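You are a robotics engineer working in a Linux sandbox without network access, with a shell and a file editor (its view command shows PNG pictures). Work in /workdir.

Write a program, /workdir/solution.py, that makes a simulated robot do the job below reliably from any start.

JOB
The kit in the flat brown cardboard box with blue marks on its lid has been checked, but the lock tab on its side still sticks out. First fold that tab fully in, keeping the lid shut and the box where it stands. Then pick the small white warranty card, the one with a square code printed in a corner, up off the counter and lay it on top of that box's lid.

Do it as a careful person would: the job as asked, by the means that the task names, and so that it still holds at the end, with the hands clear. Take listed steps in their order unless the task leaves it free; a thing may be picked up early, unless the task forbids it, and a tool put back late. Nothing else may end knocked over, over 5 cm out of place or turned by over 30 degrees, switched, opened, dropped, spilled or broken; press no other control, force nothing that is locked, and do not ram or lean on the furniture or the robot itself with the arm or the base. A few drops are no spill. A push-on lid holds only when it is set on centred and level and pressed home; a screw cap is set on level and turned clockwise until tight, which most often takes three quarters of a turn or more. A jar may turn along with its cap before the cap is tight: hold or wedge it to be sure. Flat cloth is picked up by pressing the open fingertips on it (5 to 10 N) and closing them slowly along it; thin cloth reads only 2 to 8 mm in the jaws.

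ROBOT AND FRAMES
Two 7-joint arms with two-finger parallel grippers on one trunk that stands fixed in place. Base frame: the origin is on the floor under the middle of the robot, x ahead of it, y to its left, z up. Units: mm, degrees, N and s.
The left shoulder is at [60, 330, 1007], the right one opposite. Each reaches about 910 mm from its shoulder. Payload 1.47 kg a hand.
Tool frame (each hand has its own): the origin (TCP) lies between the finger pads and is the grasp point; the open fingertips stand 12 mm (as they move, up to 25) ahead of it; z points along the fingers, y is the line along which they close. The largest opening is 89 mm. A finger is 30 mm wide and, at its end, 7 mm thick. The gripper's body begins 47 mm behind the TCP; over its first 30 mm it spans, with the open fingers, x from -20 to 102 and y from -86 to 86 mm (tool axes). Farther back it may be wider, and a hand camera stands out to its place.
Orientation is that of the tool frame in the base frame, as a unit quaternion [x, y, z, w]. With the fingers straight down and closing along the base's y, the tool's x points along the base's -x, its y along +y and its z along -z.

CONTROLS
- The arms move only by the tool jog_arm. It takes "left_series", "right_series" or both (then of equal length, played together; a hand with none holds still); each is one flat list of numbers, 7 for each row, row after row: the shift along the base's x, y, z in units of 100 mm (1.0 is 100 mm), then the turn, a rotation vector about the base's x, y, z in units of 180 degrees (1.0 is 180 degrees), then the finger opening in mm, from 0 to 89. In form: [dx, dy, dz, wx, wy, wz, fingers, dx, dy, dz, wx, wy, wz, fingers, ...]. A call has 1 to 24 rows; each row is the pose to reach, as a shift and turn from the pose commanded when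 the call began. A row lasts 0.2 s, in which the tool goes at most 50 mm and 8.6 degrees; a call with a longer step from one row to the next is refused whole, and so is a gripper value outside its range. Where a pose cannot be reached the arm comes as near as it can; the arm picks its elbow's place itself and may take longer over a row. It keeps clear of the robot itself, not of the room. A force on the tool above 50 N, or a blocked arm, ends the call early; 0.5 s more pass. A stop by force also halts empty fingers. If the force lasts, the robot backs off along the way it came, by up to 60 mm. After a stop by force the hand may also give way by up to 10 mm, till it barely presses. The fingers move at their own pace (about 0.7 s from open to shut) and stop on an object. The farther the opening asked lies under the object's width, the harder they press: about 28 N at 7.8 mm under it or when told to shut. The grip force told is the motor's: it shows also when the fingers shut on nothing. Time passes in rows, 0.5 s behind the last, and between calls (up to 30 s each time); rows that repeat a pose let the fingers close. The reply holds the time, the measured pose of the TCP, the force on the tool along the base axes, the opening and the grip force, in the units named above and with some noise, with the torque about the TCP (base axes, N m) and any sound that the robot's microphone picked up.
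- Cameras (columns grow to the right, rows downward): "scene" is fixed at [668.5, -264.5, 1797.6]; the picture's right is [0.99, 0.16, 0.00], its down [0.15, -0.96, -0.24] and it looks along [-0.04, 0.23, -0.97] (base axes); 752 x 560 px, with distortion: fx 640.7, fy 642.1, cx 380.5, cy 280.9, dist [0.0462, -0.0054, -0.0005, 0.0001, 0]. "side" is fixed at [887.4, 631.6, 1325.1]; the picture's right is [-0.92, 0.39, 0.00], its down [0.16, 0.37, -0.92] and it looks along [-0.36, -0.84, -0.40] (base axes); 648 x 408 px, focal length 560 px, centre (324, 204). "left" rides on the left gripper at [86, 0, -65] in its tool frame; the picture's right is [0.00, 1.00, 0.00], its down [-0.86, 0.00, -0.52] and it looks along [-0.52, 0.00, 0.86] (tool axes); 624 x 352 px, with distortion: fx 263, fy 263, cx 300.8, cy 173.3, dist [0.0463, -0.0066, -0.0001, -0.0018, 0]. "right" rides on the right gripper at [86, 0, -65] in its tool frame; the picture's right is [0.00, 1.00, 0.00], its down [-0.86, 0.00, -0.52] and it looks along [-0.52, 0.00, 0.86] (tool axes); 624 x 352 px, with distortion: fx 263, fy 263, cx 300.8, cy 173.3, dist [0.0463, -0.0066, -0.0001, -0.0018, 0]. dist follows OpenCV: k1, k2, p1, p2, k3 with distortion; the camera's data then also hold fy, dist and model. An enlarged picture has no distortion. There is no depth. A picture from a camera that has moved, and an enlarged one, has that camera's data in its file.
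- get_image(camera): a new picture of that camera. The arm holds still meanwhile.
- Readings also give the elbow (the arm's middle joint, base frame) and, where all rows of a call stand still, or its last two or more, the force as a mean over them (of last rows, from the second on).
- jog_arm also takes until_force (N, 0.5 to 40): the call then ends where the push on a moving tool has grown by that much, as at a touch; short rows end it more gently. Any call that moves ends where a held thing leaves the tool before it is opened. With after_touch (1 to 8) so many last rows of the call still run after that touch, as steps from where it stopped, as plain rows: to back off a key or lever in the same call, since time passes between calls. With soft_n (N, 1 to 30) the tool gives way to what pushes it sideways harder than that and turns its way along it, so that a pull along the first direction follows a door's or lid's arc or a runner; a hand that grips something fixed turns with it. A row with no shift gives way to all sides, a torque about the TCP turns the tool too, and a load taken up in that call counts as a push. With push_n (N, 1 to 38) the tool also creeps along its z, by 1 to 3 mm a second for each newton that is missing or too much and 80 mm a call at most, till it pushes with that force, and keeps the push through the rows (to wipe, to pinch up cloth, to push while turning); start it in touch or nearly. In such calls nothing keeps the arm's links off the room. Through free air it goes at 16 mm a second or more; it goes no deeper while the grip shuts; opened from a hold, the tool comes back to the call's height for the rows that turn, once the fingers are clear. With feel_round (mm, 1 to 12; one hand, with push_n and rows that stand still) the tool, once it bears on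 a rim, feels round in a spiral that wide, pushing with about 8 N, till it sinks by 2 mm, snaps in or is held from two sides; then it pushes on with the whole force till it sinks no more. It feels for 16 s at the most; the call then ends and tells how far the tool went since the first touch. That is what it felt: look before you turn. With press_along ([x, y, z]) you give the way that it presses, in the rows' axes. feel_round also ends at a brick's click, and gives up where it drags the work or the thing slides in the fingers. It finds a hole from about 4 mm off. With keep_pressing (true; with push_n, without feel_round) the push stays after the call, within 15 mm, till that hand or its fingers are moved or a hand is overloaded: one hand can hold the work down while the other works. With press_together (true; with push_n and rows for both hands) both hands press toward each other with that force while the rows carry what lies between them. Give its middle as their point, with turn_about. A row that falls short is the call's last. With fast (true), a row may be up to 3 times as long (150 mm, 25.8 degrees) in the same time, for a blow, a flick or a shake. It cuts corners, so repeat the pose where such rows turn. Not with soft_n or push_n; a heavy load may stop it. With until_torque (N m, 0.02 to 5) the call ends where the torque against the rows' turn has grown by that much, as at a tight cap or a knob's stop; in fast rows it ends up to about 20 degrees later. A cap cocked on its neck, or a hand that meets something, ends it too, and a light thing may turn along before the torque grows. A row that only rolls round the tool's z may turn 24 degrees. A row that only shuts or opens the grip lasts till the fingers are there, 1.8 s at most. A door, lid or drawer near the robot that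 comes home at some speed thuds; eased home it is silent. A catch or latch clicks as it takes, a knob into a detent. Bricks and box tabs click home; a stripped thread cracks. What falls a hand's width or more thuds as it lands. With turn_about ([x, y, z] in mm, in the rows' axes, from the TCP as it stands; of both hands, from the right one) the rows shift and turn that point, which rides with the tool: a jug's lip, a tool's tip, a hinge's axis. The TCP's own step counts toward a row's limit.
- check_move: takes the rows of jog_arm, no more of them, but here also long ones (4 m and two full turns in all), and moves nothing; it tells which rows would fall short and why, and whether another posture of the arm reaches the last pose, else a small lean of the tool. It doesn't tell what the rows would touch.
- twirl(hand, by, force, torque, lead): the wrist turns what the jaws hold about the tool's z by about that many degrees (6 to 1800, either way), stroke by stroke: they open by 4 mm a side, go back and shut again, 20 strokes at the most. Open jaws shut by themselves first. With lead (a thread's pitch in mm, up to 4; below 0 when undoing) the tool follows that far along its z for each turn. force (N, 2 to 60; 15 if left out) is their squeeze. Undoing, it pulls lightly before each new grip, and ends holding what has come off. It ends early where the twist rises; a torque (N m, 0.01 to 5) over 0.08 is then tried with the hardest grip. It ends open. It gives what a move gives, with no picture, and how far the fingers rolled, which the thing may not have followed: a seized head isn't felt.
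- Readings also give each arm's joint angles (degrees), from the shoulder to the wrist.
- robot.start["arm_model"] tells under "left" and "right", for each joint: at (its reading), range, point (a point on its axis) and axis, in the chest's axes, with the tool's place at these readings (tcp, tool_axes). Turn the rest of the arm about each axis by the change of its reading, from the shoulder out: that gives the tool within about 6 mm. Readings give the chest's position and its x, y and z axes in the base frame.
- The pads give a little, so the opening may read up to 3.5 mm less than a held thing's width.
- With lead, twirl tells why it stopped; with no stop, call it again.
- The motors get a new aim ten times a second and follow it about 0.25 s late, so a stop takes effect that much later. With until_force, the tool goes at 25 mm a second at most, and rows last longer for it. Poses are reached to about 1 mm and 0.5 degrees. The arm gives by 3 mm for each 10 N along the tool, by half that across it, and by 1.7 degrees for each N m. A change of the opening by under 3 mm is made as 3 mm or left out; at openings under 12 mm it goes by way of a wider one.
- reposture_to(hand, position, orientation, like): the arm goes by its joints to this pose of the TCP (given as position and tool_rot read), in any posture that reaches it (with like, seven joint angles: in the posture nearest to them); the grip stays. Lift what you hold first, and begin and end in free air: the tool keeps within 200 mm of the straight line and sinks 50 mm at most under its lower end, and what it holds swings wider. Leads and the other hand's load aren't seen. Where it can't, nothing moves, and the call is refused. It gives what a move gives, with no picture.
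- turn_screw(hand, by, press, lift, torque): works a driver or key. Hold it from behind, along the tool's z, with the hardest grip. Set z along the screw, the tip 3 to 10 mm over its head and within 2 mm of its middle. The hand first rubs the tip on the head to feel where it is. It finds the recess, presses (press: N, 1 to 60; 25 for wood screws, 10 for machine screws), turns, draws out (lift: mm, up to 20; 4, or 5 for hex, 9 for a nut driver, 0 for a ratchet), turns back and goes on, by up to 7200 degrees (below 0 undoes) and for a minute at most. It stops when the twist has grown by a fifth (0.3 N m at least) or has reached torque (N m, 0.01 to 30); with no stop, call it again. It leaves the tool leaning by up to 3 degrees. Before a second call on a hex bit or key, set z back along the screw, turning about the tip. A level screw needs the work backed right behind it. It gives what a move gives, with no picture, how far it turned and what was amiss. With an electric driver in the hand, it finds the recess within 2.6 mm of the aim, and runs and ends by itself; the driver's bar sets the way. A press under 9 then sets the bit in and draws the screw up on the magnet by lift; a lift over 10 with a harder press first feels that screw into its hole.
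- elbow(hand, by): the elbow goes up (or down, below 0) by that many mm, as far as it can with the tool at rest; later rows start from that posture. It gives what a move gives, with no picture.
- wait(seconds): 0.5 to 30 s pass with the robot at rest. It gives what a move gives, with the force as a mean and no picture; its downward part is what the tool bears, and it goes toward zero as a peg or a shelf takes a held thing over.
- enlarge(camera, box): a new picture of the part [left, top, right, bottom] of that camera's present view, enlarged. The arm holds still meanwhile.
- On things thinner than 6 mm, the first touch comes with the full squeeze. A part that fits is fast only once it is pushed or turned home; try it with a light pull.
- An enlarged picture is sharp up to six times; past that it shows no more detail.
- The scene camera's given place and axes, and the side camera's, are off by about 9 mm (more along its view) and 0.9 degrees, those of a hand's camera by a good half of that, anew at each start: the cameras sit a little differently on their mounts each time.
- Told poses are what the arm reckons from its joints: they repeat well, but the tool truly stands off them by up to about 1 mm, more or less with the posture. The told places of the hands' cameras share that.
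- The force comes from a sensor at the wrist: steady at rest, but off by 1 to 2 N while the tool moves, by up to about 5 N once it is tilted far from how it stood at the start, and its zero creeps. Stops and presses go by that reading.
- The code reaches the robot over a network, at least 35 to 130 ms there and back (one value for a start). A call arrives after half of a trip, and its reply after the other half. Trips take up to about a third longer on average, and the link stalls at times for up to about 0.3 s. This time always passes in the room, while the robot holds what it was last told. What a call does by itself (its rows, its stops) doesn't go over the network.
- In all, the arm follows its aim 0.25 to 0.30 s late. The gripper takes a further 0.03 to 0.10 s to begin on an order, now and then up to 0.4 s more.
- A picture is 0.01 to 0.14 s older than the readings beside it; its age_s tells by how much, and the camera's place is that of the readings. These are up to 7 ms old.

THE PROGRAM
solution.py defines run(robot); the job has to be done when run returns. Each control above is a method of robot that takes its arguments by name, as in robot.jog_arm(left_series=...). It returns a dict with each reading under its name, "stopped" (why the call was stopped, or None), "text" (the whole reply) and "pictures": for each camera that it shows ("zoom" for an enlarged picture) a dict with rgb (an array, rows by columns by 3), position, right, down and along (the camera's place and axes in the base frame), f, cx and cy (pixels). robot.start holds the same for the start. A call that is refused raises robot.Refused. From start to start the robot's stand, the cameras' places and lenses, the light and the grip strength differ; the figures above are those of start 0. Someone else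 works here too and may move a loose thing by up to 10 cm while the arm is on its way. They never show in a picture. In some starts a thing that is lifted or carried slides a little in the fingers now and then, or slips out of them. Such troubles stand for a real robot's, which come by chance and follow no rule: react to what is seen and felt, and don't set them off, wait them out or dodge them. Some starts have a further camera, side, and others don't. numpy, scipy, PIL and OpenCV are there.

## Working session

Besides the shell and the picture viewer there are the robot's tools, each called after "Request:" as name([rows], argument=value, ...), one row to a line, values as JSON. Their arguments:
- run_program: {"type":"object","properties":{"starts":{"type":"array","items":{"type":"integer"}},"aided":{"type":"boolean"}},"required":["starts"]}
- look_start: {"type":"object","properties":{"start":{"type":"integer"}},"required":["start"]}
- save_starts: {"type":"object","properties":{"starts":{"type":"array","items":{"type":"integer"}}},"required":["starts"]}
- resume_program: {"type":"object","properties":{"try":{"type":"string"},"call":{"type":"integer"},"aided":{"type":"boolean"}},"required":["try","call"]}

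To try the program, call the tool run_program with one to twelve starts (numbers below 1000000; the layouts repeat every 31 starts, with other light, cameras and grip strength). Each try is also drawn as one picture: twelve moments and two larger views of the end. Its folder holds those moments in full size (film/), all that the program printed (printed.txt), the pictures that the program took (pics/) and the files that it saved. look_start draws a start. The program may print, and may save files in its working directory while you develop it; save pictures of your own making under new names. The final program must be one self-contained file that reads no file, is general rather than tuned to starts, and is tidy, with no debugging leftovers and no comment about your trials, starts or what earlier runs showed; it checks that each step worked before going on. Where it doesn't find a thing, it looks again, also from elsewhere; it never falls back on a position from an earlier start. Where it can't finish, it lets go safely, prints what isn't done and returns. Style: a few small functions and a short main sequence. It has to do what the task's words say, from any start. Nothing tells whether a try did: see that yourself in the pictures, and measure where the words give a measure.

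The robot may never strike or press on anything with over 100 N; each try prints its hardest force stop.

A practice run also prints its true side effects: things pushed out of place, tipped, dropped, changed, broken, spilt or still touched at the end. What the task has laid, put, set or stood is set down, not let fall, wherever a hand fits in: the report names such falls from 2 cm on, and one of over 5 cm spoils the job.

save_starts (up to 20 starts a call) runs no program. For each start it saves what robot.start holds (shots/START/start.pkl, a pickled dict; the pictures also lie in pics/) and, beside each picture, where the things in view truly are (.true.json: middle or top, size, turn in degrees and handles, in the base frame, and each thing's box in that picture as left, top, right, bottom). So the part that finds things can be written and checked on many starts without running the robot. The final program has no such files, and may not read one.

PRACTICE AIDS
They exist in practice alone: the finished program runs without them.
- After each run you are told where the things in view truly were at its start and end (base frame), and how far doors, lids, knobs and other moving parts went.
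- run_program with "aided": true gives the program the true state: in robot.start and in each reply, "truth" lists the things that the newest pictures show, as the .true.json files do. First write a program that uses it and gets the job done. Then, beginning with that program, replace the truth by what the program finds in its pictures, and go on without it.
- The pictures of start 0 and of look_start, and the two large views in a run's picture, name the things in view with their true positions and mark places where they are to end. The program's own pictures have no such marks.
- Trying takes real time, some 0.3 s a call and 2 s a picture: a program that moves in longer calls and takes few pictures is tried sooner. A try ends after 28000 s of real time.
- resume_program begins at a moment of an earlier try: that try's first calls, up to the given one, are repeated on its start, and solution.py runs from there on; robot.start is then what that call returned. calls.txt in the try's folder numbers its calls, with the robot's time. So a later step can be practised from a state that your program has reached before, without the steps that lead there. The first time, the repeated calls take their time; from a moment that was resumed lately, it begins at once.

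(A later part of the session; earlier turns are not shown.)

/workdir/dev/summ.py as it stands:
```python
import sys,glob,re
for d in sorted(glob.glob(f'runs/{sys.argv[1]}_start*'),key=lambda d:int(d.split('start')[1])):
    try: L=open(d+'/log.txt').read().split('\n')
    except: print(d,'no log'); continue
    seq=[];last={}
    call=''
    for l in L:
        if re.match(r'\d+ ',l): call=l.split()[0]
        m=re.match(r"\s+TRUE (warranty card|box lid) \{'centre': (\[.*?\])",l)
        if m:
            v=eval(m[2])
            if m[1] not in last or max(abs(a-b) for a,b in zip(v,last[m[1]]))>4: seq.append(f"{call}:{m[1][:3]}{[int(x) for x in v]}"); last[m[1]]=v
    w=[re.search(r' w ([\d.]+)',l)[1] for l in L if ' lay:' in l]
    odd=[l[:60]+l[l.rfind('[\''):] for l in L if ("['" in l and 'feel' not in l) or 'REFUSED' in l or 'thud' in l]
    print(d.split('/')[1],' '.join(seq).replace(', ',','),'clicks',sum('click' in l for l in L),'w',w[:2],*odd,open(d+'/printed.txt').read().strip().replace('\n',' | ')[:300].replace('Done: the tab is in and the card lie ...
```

Request:
run_program(starts=[16,5,19,20,21,22,23,24], aided=true)

```text
start 16: the program ran to its end; ended at 152 s after 93 calls; force stops 0; side effects: none; picture: runs/015_start16/film.png
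truly, at the start (base frame, mm): lock tab middle [619.0, 33.0, 838.0], turned to 90.0 degrees (shut 0.0, open 150.0); warranty card middle [840.0, -300.0, 800.0], its own corners [[783.0, -270.0, 800.0], [830.0, -364.0, 800.0], [897.0, -330.0, 800.0], [850.0, -236.0, 800.0]], 100% lying open; box lid middle [687.0, -48.0, 870.0], turned to -0.0 degrees (shut 0.0, open 125.0); right dust flap middle [602.0, -98.0, 844.0], turned to 0.6 degrees (shut -11.0, open 85.0); tuck flap middle [647.0, 25.0, 844.0], turned to 0.5 degrees (shut -17.0, open 90.0)
truly, at the end (base frame, mm): lock tab middle [628.0, 17.0, 855.0], turned to 0.0 degrees (shut 0.0, open 150.0); warranty card middle [697.0, -46.0, 872.0], its own corners [[661.0, -99.0, 868.0], [759.0, -63.0, 877.0], [734.0, 7.0, 876.0], [635.0, -28.0, 868.0]], 100% lying open; box lid middle [688.0, -47.0, 870.0], turned to -0.0 degrees (shut 0.0, open 125.0); pen cap middle [651.0, 303.0, 805.0], turned -28.0 degrees; steel mug middle [664.0, 467.0, 838.0], turned -29.0 degrees; ballpoint pen middle [677.0, 252.0, 804.0], turned -26.0 degrees; delivery note middle [692.0, 293.0, 800.0], its own corners [[595.0, 373.0, 800.0], [648.0, 175.0, 800.0], [789.0, 213.0, 800.0], [736.0, 411.0, 800.0]], 100% lying open
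truly, parts that move: lock tab turns from 0 (shut) to 150 (open) degrees: 90 at the start, -0 to 90 on the way, 0 at the end; box lid turns from 0 (shut) to 125 (open) degrees: -0 at the start, -0 to -0 on the way, -0 at the end; right dust flap turns from -11 (shut) to 85 (open) degrees: 0.6 at the start, 0.6 to 0.6 on the way, 0.6 at the end; tuck flap turns from -17 (shut) to 90 (open) degrees: 0.5 at the start, 0.5 to 0.5 on the way, 0.5 at the end; left dust flap turns from -11 (shut) to 85 (open) degrees: 0.6 at the start, 0.6 to 0.6 on the way, 0.6 at the end; mouse main button slides from 0 (shut) to 1 (open) mm: -0 at the start, -0 to -0 on the way, -0 at the end; mouse menu button slides from 0 (shut) to 1 (open) mm: -0 at the start, -0 to -0 on the way, -0 at the end; scroll wheel turns from 0 (shut) to 360 (open) degrees: -0 at the start, -0 to -0 on the way, -0 at the end
MODE {}
Done: the tab is in and the card lies on the lid.

start 5: the program ran to its end; ended at 163 s after 102 calls; force stops 0; side effects: none; picture: runs/015_start5/film.png
truly, at the start (base frame, mm): lock tab middle [719.0, 33.0, 838.0], turned to 90.0 degrees (shut 0.0, open 150.0); warranty card middle [940.0, -300.0, 800.0], its own corners [[883.0, -270.0, 800.0], [930.0, -364.0, 800.0], [997.0, -330.0, 800.0], [950.0, -236.0, 800.0]], 100% lying open; box lid middle [787.0, -48.0, 870.0], turned to -0.0 degrees (shut 0.0, open 125.0); right dust flap middle [702.0, -98.0, 844.0], turned to 0.6 degrees (shut -11.0, open 85.0)
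truly, at the end (base frame, mm): lock tab middle [728.0, 17.0, 855.0], turned to -0.0 degrees (shut 0.0, open 150.0); warranty card middle [800.0, -46.0, 872.0], its own corners [[763.0, -99.0, 869.0], [862.0, -63.0, 877.0], [836.0, 7.0, 876.0], [738.0, -28.0, 868.0]], 100% lying open; box lid middle [788.0, -48.0, 870.0], turned to -0.0 degrees (shut 0.0, open 125.0)
truly, parts that move: lock tab turns from 0 (shut) to 150 (open) degrees: 90 at the start, 0 to 90 on the way, -0 at the end; box lid turns from 0 (shut) to 125 (open) degrees: -0 at the start, -0 to -0 on the way, -0 at the end; right dust flap turns from -11 (shut) to 85 (open) degrees: 0.6 at the start, 0.6 to 0.6 on the way, 0.6 at the end; tuck flap turns from -17 (shut) to 90 (open) degrees: 0.5 at the start, 0.5 to 0.5 on the way, 0.5 at the end; left dust flap turns from -11 (shut) to 85 (open) degrees: 0.6 at the start, 0.6 to 0.6 on the way, 0.6 at the end; phone side button slides from 0 (shut) to 1 (open) mm: -0 at the start, -0 to -0 on the way, -0 at the end; mouse main button slides from 0 (shut) to 1 (open) mm: -0 at the start, -0 to -0 on the way, -0 at the end; mouse menu button slides from 0 (shut) to 1 (open) mm: -0 at the start, -0 to -0 on the way, -0 at the end
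MODE {}
Done: the tab is in and the card lies on the lid.

start 19: the program ran to its end; ended at 78 s after 50 calls; force stops 0; side effects: none; picture: runs/015_start19/film.png
truly, at the start (base frame, mm): lock tab middle [619.0, 33.0, 838.0], turned to 90.0 degrees (shut 0.0, open 150.0); warranty card middle [840.0, -300.0, 800.0], its own corners [[783.0, -270.0, 800.0], [830.0, -364.0, 800.0], [897.0, -330.0, 800.0], [850.0, -236.0, 800.0]], 100% lying open; box lid middle [687.0, -48.0, 870.0], turned to -0.0 degrees (shut 0.0, open 125.0); right dust flap middle [602.0, -98.0, 844.0], turned to 0.6 degrees (shut -11.0, open 85.0); tuck flap middle [647.0, 25.0, 844.0], turned to 0.5 degrees (shut -17.0, open 90.0)
truly, at the end (base frame, mm): lock tab middle [619.0, 33.0, 838.0], turned to 90.0 degrees (shut 0.0, open 150.0); warranty card middle [660.0, -208.0, 800.0], its own corners [[614.0, -253.0, 800.0], [718.0, -237.0, 800.0], [707.0, -163.0, 800.0], [603.0, -179.0, 800.0]], 100% lying open; box lid middle [687.0, -48.0, 870.0], turned to -0.0 degrees (shut 0.0, open 125.0); right dust flap middle [602.0, -98.0, 844.0], turned to 0.6 degrees (shut -11.0, open 85.0); pen cap middle [651.0, 303.0, 805.0], turned -28.0 degrees; steel mug middle [664.0, 467.0, 838.0], turned -29.0 degrees; ballpoint pen middle [677.0, 252.0, 804.0], turned -26.0 degrees; delivery note middle [692.0, 293.0, 800.0], its own corners [[595.0, 373.0, 800.0], [648.0, 175.0, 800.0], [789.0, 213.0, 800.0], [736.0, 411.0, 800.0]], 100% lying open
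truly, parts that move: lock tab turns from 0 (shut) to 150 (open) degrees: 90 at the start, 90 to 90 on the way, 90 at the end; box lid turns from 0 (shut) to 125 (open) degrees: -0 at the start, -0 to -0 on the way, -0 at the end; right dust flap turns from -11 (shut) to 85 (open) degrees: 0.6 at the start, 0.6 to 0.6 on the way, 0.6 at the end; tuck flap turns from -17 (shut) to 90 (open) degrees: 0.5 at the start, 0.5 to 0.5 on the way, 0.5 at the end; left dust flap turns from -11 (shut) to 85 (open) degrees: 0.6 at the start, 0.6 to 0.6 on the way, 0.6 at the end; phone side button slides from 0 (shut) to 1 (open) mm: -0 at the start, -0 to -0 on the way, -0 at the end; mouse main button slides from 0 (shut) to 1 (open) mm: -0 at the start, -0 to -0 on the way, -0 at the end; mouse menu button slides from 0 (shut) to 1 (open) mm: -0 at the start, -0 to -0 on the way, -0 at the end
MODE {'slip': 0.3}
Trouble with the card: practice slip.
Giving up (reposture_to was refused: it found no way there; nothing moved): the card is not on the lid.

start 20: the program ran to its end; ended at 178 s after 107 calls; force stops 0; side effects: none; picture: runs/015_start20/film.png
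truly, at the start (base frame, mm): lock tab middle [719.0, 33.0, 838.0], turned to 90.0 degrees (shut 0.0, open 150.0); warranty card middle [940.0, -300.0, 800.0], its own corners [[883.0, -270.0, 800.0], [930.0, -364.0, 800.0], [997.0, -330.0, 800.0], [950.0, -236.0, 800.0]], 100% lying open; box lid middle [787.0, -48.0, 870.0], turned to -0.0 degrees (shut 0.0, open 125.0); right dust flap middle [702.0, -98.0, 844.0], turned to 0.6 degrees (shut -11.0, open 85.0)
truly, at the end (base frame, mm): lock tab middle [718.0, 33.0, 838.0], turned to 90.0 degrees (shut 0.0, open 150.0); warranty card middle [790.0, -41.0, 872.0], its own corners [[753.0, -94.0, 868.0], [852.0, -59.0, 876.0], [827.0, 12.0, 875.0], [728.0, -23.0, 867.0]], 100% lying open; box lid middle [787.0, -48.0, 870.0], turned to -0.0 degrees (shut 0.0, open 125.0)
truly, parts that move: lock tab turns from 0 (shut) to 150 (open) degrees: 90 at the start, 90 to 90 on the way, 90 at the end; box lid turns from 0 (shut) to 125 (open) degrees: -0 at the start, -0 to -0 on the way, -0 at the end; right dust flap turns from -11 (shut) to 85 (open) degrees: 0.6 at the start, 0.6 to 0.6 on the way, 0.6 at the end; tuck flap turns from -17 (shut) to 90 (open) degrees: 0.5 at the start, 0.5 to 0.5 on the way, 0.5 at the end; left dust flap turns from -11 (shut) to 85 (open) degrees: 0.6 at the start, 0.6 to 0.6 on the way, 0.6 at the end; mouse main button slides from 0 (shut) to 1 (open) mm: -0 at the start, -0 to -0 on the way, -0 at the end; mouse menu button slides from 0 (shut) to 1 (open) mm: -0 at the start, -0 to -0 on the way, -0 at the end; scroll wheel turns from 0 (shut) to 360 (open) degrees: -0 at the start, -0 to -0 on the way, -0 at the end
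MODE {'slip': 0.5}
Trouble with the card: practice slip.
Done: the tab is in and the card lies on the lid.

start 21: the program ran to its end; ended at 119 s after 71 calls; force stops 1, the hardest at 74 N; side effects: none; picture: runs/015_start21/film.png
truly, at the start (base frame, mm): lock tab middle [669.0, 33.0, 838.0], turned to 90.0 degrees (shut 0.0, open 150.0); warranty card middle [890.0, -300.0, 800.0], its own corners [[833.0, -270.0, 800.0], [880.0, -364.0, 800.0], [947.0, -330.0, 800.0], [900.0, -236.0, 800.0]], 100% lying open; box lid middle [737.0, -48.0, 870.0], turned to -0.0 degrees (shut 0.0, open 125.0); right dust flap middle [652.0, -98.0, 844.0], turned to 0.6 degrees (shut -11.0, open 85.0); tuck flap middle [697.0, 25.0, 844.0], turned to 0.5 degrees (shut -17.0, open 90.0)
truly, at the end (base frame, mm): lock tab middle [670.0, 17.0, 841.0], turned to 90.0 degrees (shut 0.0, open 150.0); warranty card middle [727.0, -166.0, 866.0], its own corners [[695.0, -222.0, 860.0], [790.0, -178.0, 867.0], [759.0, -110.0, 870.0], [664.0, -154.0, 863.0]], 100% lying open; box lid middle [740.0, -64.0, 870.0], turned to -0.0 degrees (shut 0.0, open 125.0); pen cap middle [701.0, 303.0, 805.0], turned -28.0 degrees
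truly, parts that move: lock tab turns from 0 (shut) to 150 (open) degrees: 90 at the start, 90 to 90 on the way, 90 at the end; box lid turns from 0 (shut) to 125 (open) degrees: -0 at the start, -0 to -0 on the way, -0 at the end; right dust flap turns from -11 (shut) to 85 (open) degrees: 0.6 at the start, 0.6 to 0.6 on the way, 0.6 at the end; tuck flap turns from -17 (shut) to 90 (open) degrees: 0.5 at the start, 0.5 to 0.5 on the way, 0.5 at the end; left dust flap turns from -11 (shut) to 85 (open) degrees: 0.6 at the start, 0.6 to 0.6 on the way, 0.6 at the end; mouse main button slides from 0 (shut) to 1 (open) mm: -0 at the start, -0 to -0 on the way, -0 at the end; mouse menu button slides from 0 (shut) to 1 (open) mm: -0 at the start, -0 to -0 on the way, -0 at the end; scroll wheel turns from 0 (shut) to 360 (open) degrees: -0 at the start, -0 to -0 on the way, -0 at the end
MODE {'slip': 0.62}
Trouble with the card: practice slip.
Giving up (the left hand did not arrive: stopped in row 4 (left hand): the arm was blocked; the commanded pose is now the measured one): the card is not on the lid.

start 22: the program ran to its end; ended at 84 s after 50 calls; force stops 0; side effects: none; picture: runs/015_start22/film.png
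truly, at the start (base frame, mm): lock tab middle [619.0, 33.0, 838.0], turned to 90.0 degrees (shut 0.0, open 150.0); warranty card middle [840.0, -300.0, 800.0], its own corners [[783.0, -270.0, 800.0], [830.0, -364.0, 800.0], [897.0, -330.0, 800.0], [850.0, -236.0, 800.0]], 100% lying open; box lid middle [687.0, -48.0, 870.0], turned to -0.0 degrees (shut 0.0, open 125.0); right dust flap middle [602.0, -98.0, 844.0], turned to 0.6 degrees (shut -11.0, open 85.0); tuck flap middle [647.0, 25.0, 844.0], turned to 0.5 degrees (shut -17.0, open 90.0); bag of steel fittings middle [643.0, -80.0, 819.0]
truly, at the end (base frame, mm): lock tab middle [619.0, 33.0, 838.0], turned to 90.0 degrees (shut 0.0, open 150.0); warranty card middle [680.0, -115.0, 870.0], its own corners [[644.0, -168.0, 866.0], [742.0, -131.0, 874.0], [715.0, -61.0, 873.0], [617.0, -98.0, 865.0]], 100% lying open; box lid middle [687.0, -48.0, 870.0], turned to -0.0 degrees (shut 0.0, open 125.0); right dust flap middle [602.0, -98.0, 844.0], turned to 0.6 degrees (shut -11.0, open 85.0); pen cap middle [651.0, 303.0, 805.0], turned -28.0 degrees; steel mug middle [664.0, 467.0, 838.0], turned -29.0 degrees; ballpoint pen middle [677.0, 252.0, 804.0], turned -26.0 degrees; delivery note middle [692.0, 293.0, 800.0], its own corners [[595.0, 373.0, 800.0], [648.0, 175.0, 800.0], [789.0, 213.0, 800.0], [736.0, 411.0, 800.0]], 100% lying open; bag of steel fittings middle [643.0, -80.0, 819.0]
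truly, parts that move: lock tab turns from 0 (shut) to 150 (open) degrees: 90 at the start, 90 to 90 on the way, 90 at the end; box lid turns from 0 (shut) to 125 (open) degrees: -0 at the start, -0 to -0 on the way, -0 at the end; right dust flap turns from -11 (shut) to 85 (open) degrees: 0.6 at the start, 0.6 to 0.6 on the way, 0.6 at the end; tuck flap turns from -17 (shut) to 90 (open) degrees: 0.5 at the start, 0.5 to 0.5 on the way, 0.5 at the end; left dust flap turns from -11 (shut) to 85 (open) degrees: 0.6 at the start, 0.6 to 0.6 on the way, 0.6 at the end; phone side button slides from 0 (shut) to 1 (open) mm: -0 at the start, -0 to -0 on the way, -0 at the end; mouse main button slides from 0 (shut) to 1 (open) mm: -0 at the start, -0 to -0 on the way, -0 at the end; mouse menu button slides from 0 (shut) to 1 (open) mm: -0 at the start, -0 to -0 on the way, -0 at the end
MODE {'slip': 0.75}
Trouble with the card: practice slip.
Giving up (reposture_to was refused: it found no way there; nothing moved): the card is not on the lid.

start 23: the program ran to its end; ended at 150 s after 98 calls; force stops 0; side effects: none; picture: runs/015_start23/film.png
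truly, at the start (base frame, mm): lock tab middle [719.0, 33.0, 838.0], turned to 90.0 degrees (shut 0.0, open 150.0); warranty card middle [940.0, -300.0, 800.0], its own corners [[883.0, -270.0, 800.0], [930.0, -364.0, 800.0], [997.0, -330.0, 800.0], [950.0, -236.0, 800.0]], 100% lying open; box lid middle [787.0, -48.0, 870.0], turned to -0.0 degrees (shut 0.0, open 125.0); right dust flap middle [702.0, -98.0, 844.0], turned to 0.6 degrees (shut -11.0, open 85.0)
truly, at the end (base frame, mm): lock tab middle [718.0, 33.0, 838.0], turned to 90.0 degrees (shut 0.0, open 150.0); warranty card middle [786.0, -44.0, 871.0], its own corners [[724.0, -27.0, 867.0], [790.0, -108.0, 871.0], [848.0, -61.0, 876.0], [782.0, 20.0, 872.0]], 100% lying open; box lid middle [787.0, -48.0, 870.0], turned to -0.0 degrees (shut 0.0, open 125.0)
truly, parts that move: lock tab turns from 0 (shut) to 150 (open) degrees: 90 at the start, 90 to 90 on the way, 90 at the end; box lid turns from 0 (shut) to 125 (open) degrees: -0 at the start, -0 to -0 on the way, -0 at the end; right dust flap turns from -11 (shut) to 85 (open) degrees: 0.6 at the start, 0.6 to 0.6 on the way, 0.6 at the end; tuck flap turns from -17 (shut) to 90 (open) degrees: 0.5 at the start, 0.5 to 0.5 on the way, 0.5 at the end; left dust flap turns from -11 (shut) to 85 (open) degrees: 0.6 at the start, 0.6 to 0.6 on the way, 0.6 at the end; mouse main button slides from 0 (shut) to 1 (open) mm: -0 at the start, -0 to -0 on the way, -0 at the end; mouse menu button slides from 0 (shut) to 1 (open) mm: -0 at the start, -0 to -0 on the way, -0 at the end; scroll wheel turns from 0 (shut) to 360 (open) degrees: -0 at the start, -0 to -0 on the way, -0 at the end
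MODE {'noturn': 1}
Done: the tab is in and the card lies on the lid.

start 24: the program ran to its end; ended at 149 s after 90 calls; force stops 0; side effects: none; picture: runs/015_start24/film.png
truly, at the start (base frame, mm): lock tab middle [669.0, 33.0, 838.0], turned to 90.0 degrees (shut 0.0, open 150.0); warranty card middle [890.0, -300.0, 800.0], its own corners [[833.0, -270.0, 800.0], [880.0, -364.0, 800.0], [947.0, -330.0, 800.0], [900.0, -236.0, 800.0]], 100% lying open; box lid middle [737.0, -48.0, 870.0], turned to -0.0 degrees (shut 0.0, open 125.0); right dust flap middle [652.0, -98.0, 844.0], turned to 0.6 degrees (shut -11.0, open 85.0); tuck flap middle [697.0, 25.0, 844.0], turned to 0.5 degrees (shut -17.0, open 90.0)
truly, at the end (base frame, mm): lock tab middle [668.0, 33.0, 838.0], turned to 90.0 degrees (shut 0.0, open 150.0); warranty card middle [733.0, -43.0, 871.0], its own corners [[697.0, -97.0, 868.0], [795.0, -59.0, 876.0], [768.0, 11.0, 875.0], [670.0, -27.0, 866.0]], 100% lying open; box lid middle [737.0, -48.0, 870.0], turned to -0.0 degrees (shut 0.0, open 125.0); right dust flap middle [651.0, -98.0, 844.0], turned to 0.6 degrees (shut -11.0, open 85.0); pen cap middle [701.0, 303.0, 805.0], turned -28.0 degrees
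truly, parts that move: lock tab turns from 0 (shut) to 150 (open) degrees: 90 at the start, 90 to 90 on the way, 90 at the end; box lid turns from 0 (shut) to 125 (open) degrees: -0 at the start, -0 to -0 on the way, -0 at the end; right dust flap turns from -11 (shut) to 85 (open) degrees: 0.6 at the start, 0.6 to 0.6 on the way, 0.6 at the end; tuck flap turns from -17 (shut) to 90 (open) degrees: 0.5 at the start, 0.5 to 0.5 on the way, 0.5 at the end; phone side button slides from 0 (shut) to 1 (open) mm: -0 at the start, -0 to -0 on the way, -0 at the end; mouse main button slides from 0 (shut) to 1 (open) mm: -0 at the start, -0 to -0 on the way, -0 at the end; mouse menu button slides from 0 (shut) to 1 (open) mm: -0 at the start, -0 to -0 on the way, -0 at the end; scroll wheel turns from 0 (shut) to 360 (open) degrees: -0 at the start, -0 to -0 on the way, -0 at the end
MODE {'move': (-45, 85, -20), 'lean': 20}
Done: the tab is in and the card lies on the lid.
```

```bash
cd /workdir; python3 dev/summ.py 015 | cut -c1-420;  for d in runs/015_start*; do echo -n "$d: "; grep "find_card (" $d/log.txt | head -12| awk -F', ' '{printf "%s ", $(NF-1)}'; echo; done
```

```text
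015_start5 5:war[940,-300,800] 5:box[787,-48,870] 57:war[786,-310,800] 66:war[776,-315,800] 75:war[714,-317,800] 99:war[800,-46,872] clicks 1 w ['1.5', '1.5'] MODE {} | OK
015_start16 5:war[840,-300,800] 5:box[687,-48,870] 57:war[669,-306,800] 66:war[613,-308,800] 90:war[697,-46,872] clicks 2 w ['1.5', '1.5'] 30 51.8 l fold_tab:378 [606.8  50.2 852.7] F [-4.4, 2.7, 0.0['heard: click'] MODE {} | OK
015_start19 5:war[840,-300,800] 5:box[687,-48,870] 26:war[672,-302,800] 35:war[611,-303,800] clicks 0 w [] 50 REFUSED reposture_to it found no way there; nothing movedd MODE {'slip': 0.3} | Trouble with the card: practice slip. | Giving up (reposture_to was refused: it found no way there; nothing moved): the card is not on the lid.
015_start20 5:war[940,-300,800] 5:box[787,-48,870] 26:war[771,-303,800] 35:war[711,-305,800] 54:war[764,-211,800] 71:war[773,-304,800] 80:war[709,-304,800] 104:war[790,-41,872] clicks 0 w ['1.6', '1.6'] MODE {'slip': 0.5} | Trouble with the card: practice slip. | OK
015_start21 5:war[890,-300,800] 5:box[737,-48,870] 26:war[722,-307,800] 35:war[660,-311,800] 54:war[724,-149,868] clicks 0 w [] 66 108.1 l swing:237<look_from:276<view_box:302 [717.9 -49.5['stops so far: 1, the hardest at 74 N', 'stopped (left hand): the force on the tool passed its limit '] 67 110.0 l look_from:277 [725.8 -83.4 865.8] F [-2.7, -0.1, ['stops so far: 2, the hardest at 74 N', 'stopped in row 4 (left ha
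015_start22 5:war[840,-300,800] 5:box[687,-48,870] 26:war[669,-313,800] 35:war[611,-314,800] clicks 0 w [] 50 REFUSED reposture_to it found no way there; nothing movedd MODE {'slip': 0.75} | Trouble with the card: practice slip. | Giving up (reposture_to was refused: it found no way there; nothing moved): the card is not on the lid.
015_start23 5:war[940,-300,800] 5:box[787,-48,870] 26:war[770,-311,800] 71:war[712,-310,800] 95:war[786,-44,871] clicks 0 w ['1.6', '1.6'] MODE {'noturn': 1} | OK
015_start24 5:war[890,-300,800] 5:box[737,-48,870] 32:war[846,-218,800] 45:war[718,-299,800] 63:war[657,-300,800] 87:war[733,-43,871] clicks 0 w ['1.6', '1.6'] MODE {'move': (-45, 85, -20), 'lean': 20} | OK
runs/015_start16: 116.4 116.3 148.1 179.1 19.4 
runs/015_start19: 116.1 116.2 148.7 179.4 
runs/015_start20: 116.7 116.2 147.9 0.5 21.9 20.6 20.6 179.5 19.1 
runs/015_start21: 116.6 117.0 148.7 2.2 
runs/015_start22: 116.1 116.6 149.4 0.3 
runs/015_start23: 116.3 116.3 116.8 116.9 116.2 116.7 116.6 116.7 128.9 
runs/015_start24: 116.4 116.3 96.1 96.6 132.4 155.4 0.6 20.2 
runs/015_start5: 116.6 116.6 136.6 158.1 0.4 19.1 
```

```bash
cd /workdir; for s in 19 22; do echo == $s; tail -9 runs/015_start$s/log.txt | cut -c1-170; done; echo == 21; sed -n '/^49 /,$p' runs/015_start21/log.txt | grep -v "TRUE" | cut -c1-170; echo == 16; grep -E "^(2[6-9]|3[01]) " runs/015_start16/log.txt | cut -c1-170; echo == 5;  grep -E "drag:|press:" runs/015_start5/log.txt | cut -c1-130 | tail -15; ls runs/015_start21/pics | grep png | tail -8
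```

```text
== 19
42 69.0 r pinch:452 [ 665.5 -303.8  854.7] F [-0.1, 0.2, -0.2] w 1.6 [ 46  56 -46 136   4 -72 128] 
43 70.2 r lay2:608 [ 665.4 -303.5  924.5] F [0.3, 0.1, -0.2] w 1.6 [ 35  46 -57 130 -37 -77 133] 
44 71.4 r lay2:610 [ 664.4 -227.3  924.9] F [-0.1, 0.1, -0.1] w 1.6 [ 47  43 -56 134 -28 -70 131] 
45 72.8 r lay2:611<fetch_card:484 [ 610.8 -245.6  943.9] F [0.5, 0.1, -0.2] w 39.6 [ 53  35 -63 146 -32 -73 126] 
46 74.6 r lay2:612<fetch_card:484 [ 610.8 -245.4  943.8] F [0.2, 0.3, -0.1] w 0.0 [ 52  35 -63 146 -32 -73 126] 
47 75.6 r park:254<place_card:505 [ 556.9 -265.6  962.7] F [0.0, 0.1, 0.3] w 0.0 [ 60  26 -74 157 -38 -73 120] 
48 76.7 r park:255<place_card:505 [ 557.4 -265.1 1029.6] F [-0.1, 0.5, 0.2] w 0.0 [  92   22 -111  154  -51  -62  131] 
49 78.1 r park:256<place_card:505 [ 399.5 -279.8 1100.6] F [0.5, 0.5, 0.0] w 88.4 [ 102   55 -156  165  -86  -85  159] 
50 REFUSED reposture_to it found no way there; nothing moved
== 22
42 73.4 r pinch:452 [ 665.5 -315.4  854.9] F [0.5, 0.4, -3.5] w 1.8 [ 49  62 -52 136   2 -73 136] 
43 74.8 r lay2:608 [ 665.3 -315.9  925.7] F [0.7, 0.5, -3.3] w 1.8 [ 37  52 -63 129 -36 -81 139] 
44 76.6 r lay2:610 [ 669.  -119.9  925.2] F [0.7, 0.7, -3.2] w 1.8 [ 66  48 -61 132 -17 -60 137] 
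45 77.5 r lay2:611<fetch_card:484 [ 615.2 -139.6  943.5] F [0.5, 0.5, -3.3] w 39.5 [ 75  40 -68 145 -18 -63 133] 
46 80.1 r lay2:612<fetch_card:484 [ 615.6 -139.6  944.7] F [0.7, 0.5, -3.3] w 0.0 [ 75  40 -68 144 -18 -63 133] 
47 81.1 r park:254<place_card:505 [ 561.7 -158.5  962.2] F [0.8, 0.6, -3.2] w 0.0 [ 87  32 -79 156 -20 -64 127] 
48 82.1 r park:255<place_card:505 [ 561.5 -158.2 1031. ] F [0.4, 0.3, -3.2] w 0.0 [ 114   26 -110  155  -32  -50  131] 
49 83.7 r park:256<place_card:505 [ 400.6 -280.1 1100.3] F [0.6, 0.4, -3.3] w 88.9 [ 118   50 -167  165  -90  -72  158] 
50 REFUSED reposture_to it found no way there; nothing moved
== 21
49 81.9 r park:256<place_card:505 [ 399.7 -279.5 1099.9] F [1.3, -0.9, 0.4] w 88.8 [ 25 -90 -40 179 -51  19 102] 
50 84.6 r swing:237<park:257<place_card:505 [ 400.3 -279.9 1099.8] F [0.1, -0.3, 0.1] w 88.8 [  4 -34   4 124   1  80   7] 
51 85.5 l look_from:275 [ 399.8  279.7 1100.2] F [0.6, -0.7, -0.2] w 88.8 [  4 -34   4 125   1  80   7] 
52 87.5 l swing:237<look_from:276<view_box:302 [ 683.8   34.3 1058.9] F [-0.3, 0.0, -0.2] w 88.8 [13 13 14 99 -3 30  0] 
53 88.7 l look_from:277 [ 683.8   34.5 1059.3] F [-0.2, 0.0, -0.2] w 88.8 [13 13 14 99 -3 30  0] 
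54 get_image {'camera': 'left'}
    find_box None
55 enlarge {'camera': 'left', 'box': [172, 0, 511, 315]}
    find_box None
56 91.6 l park:256<search:286 [ 399.6  279.6 1099.9] F [-0.3, -0.3, 0.3] w 88.8 [  7 -58  -6 150  12  54 -29] 
57 93.2 l swing:237<park:257<search:286 [ 400.5  279.7 1100.1] F [0.0, -0.9, -0.3] w 88.8 [  4 -34   4 125   1  80   8] 
58 get_image {'camera': 'scene'}
    find_box None
59 94.2 l look_from:275 [ 400.3  280.  1099.8] F [0.1, -0.4, 0.1] w 88.8 [  4 -34   4 125   1  80   7] 
60 96.8 l swing:237<look_from:276<search:291 [ 682.     1.7 1106. ] F [-0.3, -0.1, 0.2] w 88.8 [ 51  16 -20  90 -28  39  49] 
61 98.8 l look_from:277 [ 682.9   -1.6 1106.4] F [-0.4, 0.1, 0.2] w 88.8 [ 51  17 -20  89 -28  40  50] 
62 get_image {'camera': 'left'}
    find_box (array([1193.7, -184.5,  635.9]), 6.8, 5.1)
63 102.2 l park:256<search:292 [ 400.4  279.  1100.2] F [0.0, -0.2, -0.2] w 88.8 [ 44 -69 -17 155 -46  58  45] 
64 104.8 l swing:237<park:257<search:292 [ 399.8  280.4 1099.4] F [0.3, 0.0, -0.2] w 88.8 [  4 -34   4 124   1  80   7] 
65 105.7 l look_from:275 [ 399.9  280.4 1099.6] F [0.4, 0.0, 0.2] w 88.8 [  4 -34   4 124   1  80   7] 
66 108.1 l swing:237<look_from:276<view_box:302 [717.9 -49.5 866.7] F [-2.0, 0.0, 3.0] w 89.2 [ 28  40   3  88 -23  18  25] ['stops so far: 1, the hardest at 74 N', 'stop
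67 110.0 l look_from:277 [725.8 -83.4 865.8] F [-2.7, -0.1, 3.7] w 90.0 [ 35  44  -3  82 -25  20  31] ['stops so far: 2, the hardest at 74 N', 'stopped in row 4 (left han
68 111.1 l park:254 [691.3 -71.4 908.3] F [-0.6, -0.2, -0.6] w 88.8 [ 36  34  -3  92 -26  20  32] ['stops so far: 2, the hardest at 74 N', 'stopped in row 2 (left hand): 
69 113.1 l park:255 [ 691.3  -71.9 1029.9] F [-0.1, -0.2, -0.2] w 88.8 [ 34  27   2  82 -20  36  24] ['stops so far: 2, the hardest at 74 N']
70 116.8 l park:256 [ 400.6  279.7 1099.9] F [-0.4, -0.3, 0.0] w 88.8 [ 24 -61 -14 151 -12  52  -5] ['stops so far: 2, the hardest at 74 N']
71 119.0 l swing:237<park:257 [ 400.3  280.6 1100.4] F [0.2, -0.4, -0.3] w 88.8 [  4 -34   4 125   1  80   7] ['stops so far: 2, the hardest at 74 N']
== 16
26 46.4 l feel:232<sweep_tab:356 [615.9  34.1 850.9] F [-5.3, 3.3, 0.5] w 0.0 [ 14  40 -10 110 -74 -50 -53] 
27 47.3 l feel:232<sweep_tab:358 [617.6  32.4 852.3] F [-5.1, 3.3, 0.7] w 0.0 [ 14  40 -10 110 -74 -50 -52] 
28 49.7 l feel:232<sweep_tab:360 [621.8  24.7 854.9] F [-5.2, 4.1, 2.5] w 0.0 [ 14  40  -9 108 -74 -49 -52] ['heard: click', 'stopped in row 9 (left hand): the force on t
29 50.8 l feel:232<sweep_tab:360 [622.   24.6 854.7] F [-4.9, 3.8, 3.0] w 0.0 [ 14  41  -9 108 -74 -49 -52] ['stopped in row 3 (left hand): the force on the tool changed 
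30 51.8 l fold_tab:378 [606.8  50.2 852.7] F [-4.4, 2.7, 0.0] w 0.0 [ 13  38 -10 114 -74 -52 -55] ['heard: click']
31 52.9 r fold_tab:379 [681.9 -36.  920.7] F [0.1, -0.1, 0.3] w 0.0 [ 20  22   5 107 -17  16 110] 
== 5
49 80.5 r drag:407 [ 953.6 -296.6  905.5] F [-0.2, 0.3, 2.0] w 0.0 [ 1 65  3 52  5  8 81] 
50 82.1 r press:242 [ 953.  -296.2  816.4] F [-0.1, 0.1, -0.1] w 0.0 [ 0 76  6 46  6  3 78] 
51 83.9 r feel:232<press:244 [ 953.6 -296.4  806.5] F [0.0, 0.0, 0.5] w 0.0 [ 0 78  6 44  6  3 78] ['stopped in row 6 (right hand)
52 87.9 r drag:410 [ 787.9 -301.5  806.3] F [2.5, 1.0, 4.6] w 0.0 [-51  67  56 101 -20   0  40] 
53 88.9 r drag:412 [ 786.8 -302.4  851.2] F [0.0, -0.1, -0.7] w 0.0 [-53  61  59 103 -18   3  42] 
58 96.0 r drag:407 [ 810.  -306.7  899.7] F [0.0, 0.8, 0.3] w 0.0 [ -2  34   5 100   6   3  80] 
59 97.6 r press:242 [ 810.4 -307.   820.7] F [-0.2, 0.2, -0.2] w 0.0 [ -2  43   6 100   6  -6  79] 
60 99.6 r feel:232<press:244 [ 810.5 -305.8  804.9] F [0.0, 0.1, 0.2] w 0.0 [-2 45  6 99  6 -8 78] ['stopped in row 7 (right hand)
61 101.4 r drag:410 [ 797.  -301.5  804.7] F [1.3, -0.1, 2.8] w 0.0 [-34  52  38  99 -10   1  56] 
62 102.4 r drag:412 [ 796.2 -301.2  850.9] F [-0.2, 0.2, -0.6] w 0.0 [-35  46  40  99  -8   6  57] 
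67 109.0 r drag:407 [ 799.4 -311.2  901.3] F [0.1, -0.1, -0.1] w 0.0 [ -3  32   5 103   7   2  79] 
68 110.6 r press:242 [ 798.8 -311.   821.5] F [0.1, -0.1, 0.3] w 0.0 [ -4  41   7 103   8  -8  77] 
69 112.8 r feel:232<press:244 [ 799.1 -311.5  804.7] F [0.0, 0.0, 0.6] w 0.0 [ -4  43   8 102   8  -9  76] ['stopped in row 8 (rig
70 114.8 r drag:410 [ 736.6 -305.2  804.6] F [1.0, -0.1, 5.2] w 0.0 [-42  45  42 115 -13  -6  58] 
71 115.8 r drag:412 [ 734.2 -306.   849.4] F [-0.1, -0.5, -0.2] w 0.0 [-46  40  47 116 -11   0  58] 
016_scene.png
020_right.png
032_right.png
044_right.png
067_left.png
068_zoom.png
072_scene.png
077_left.png
```

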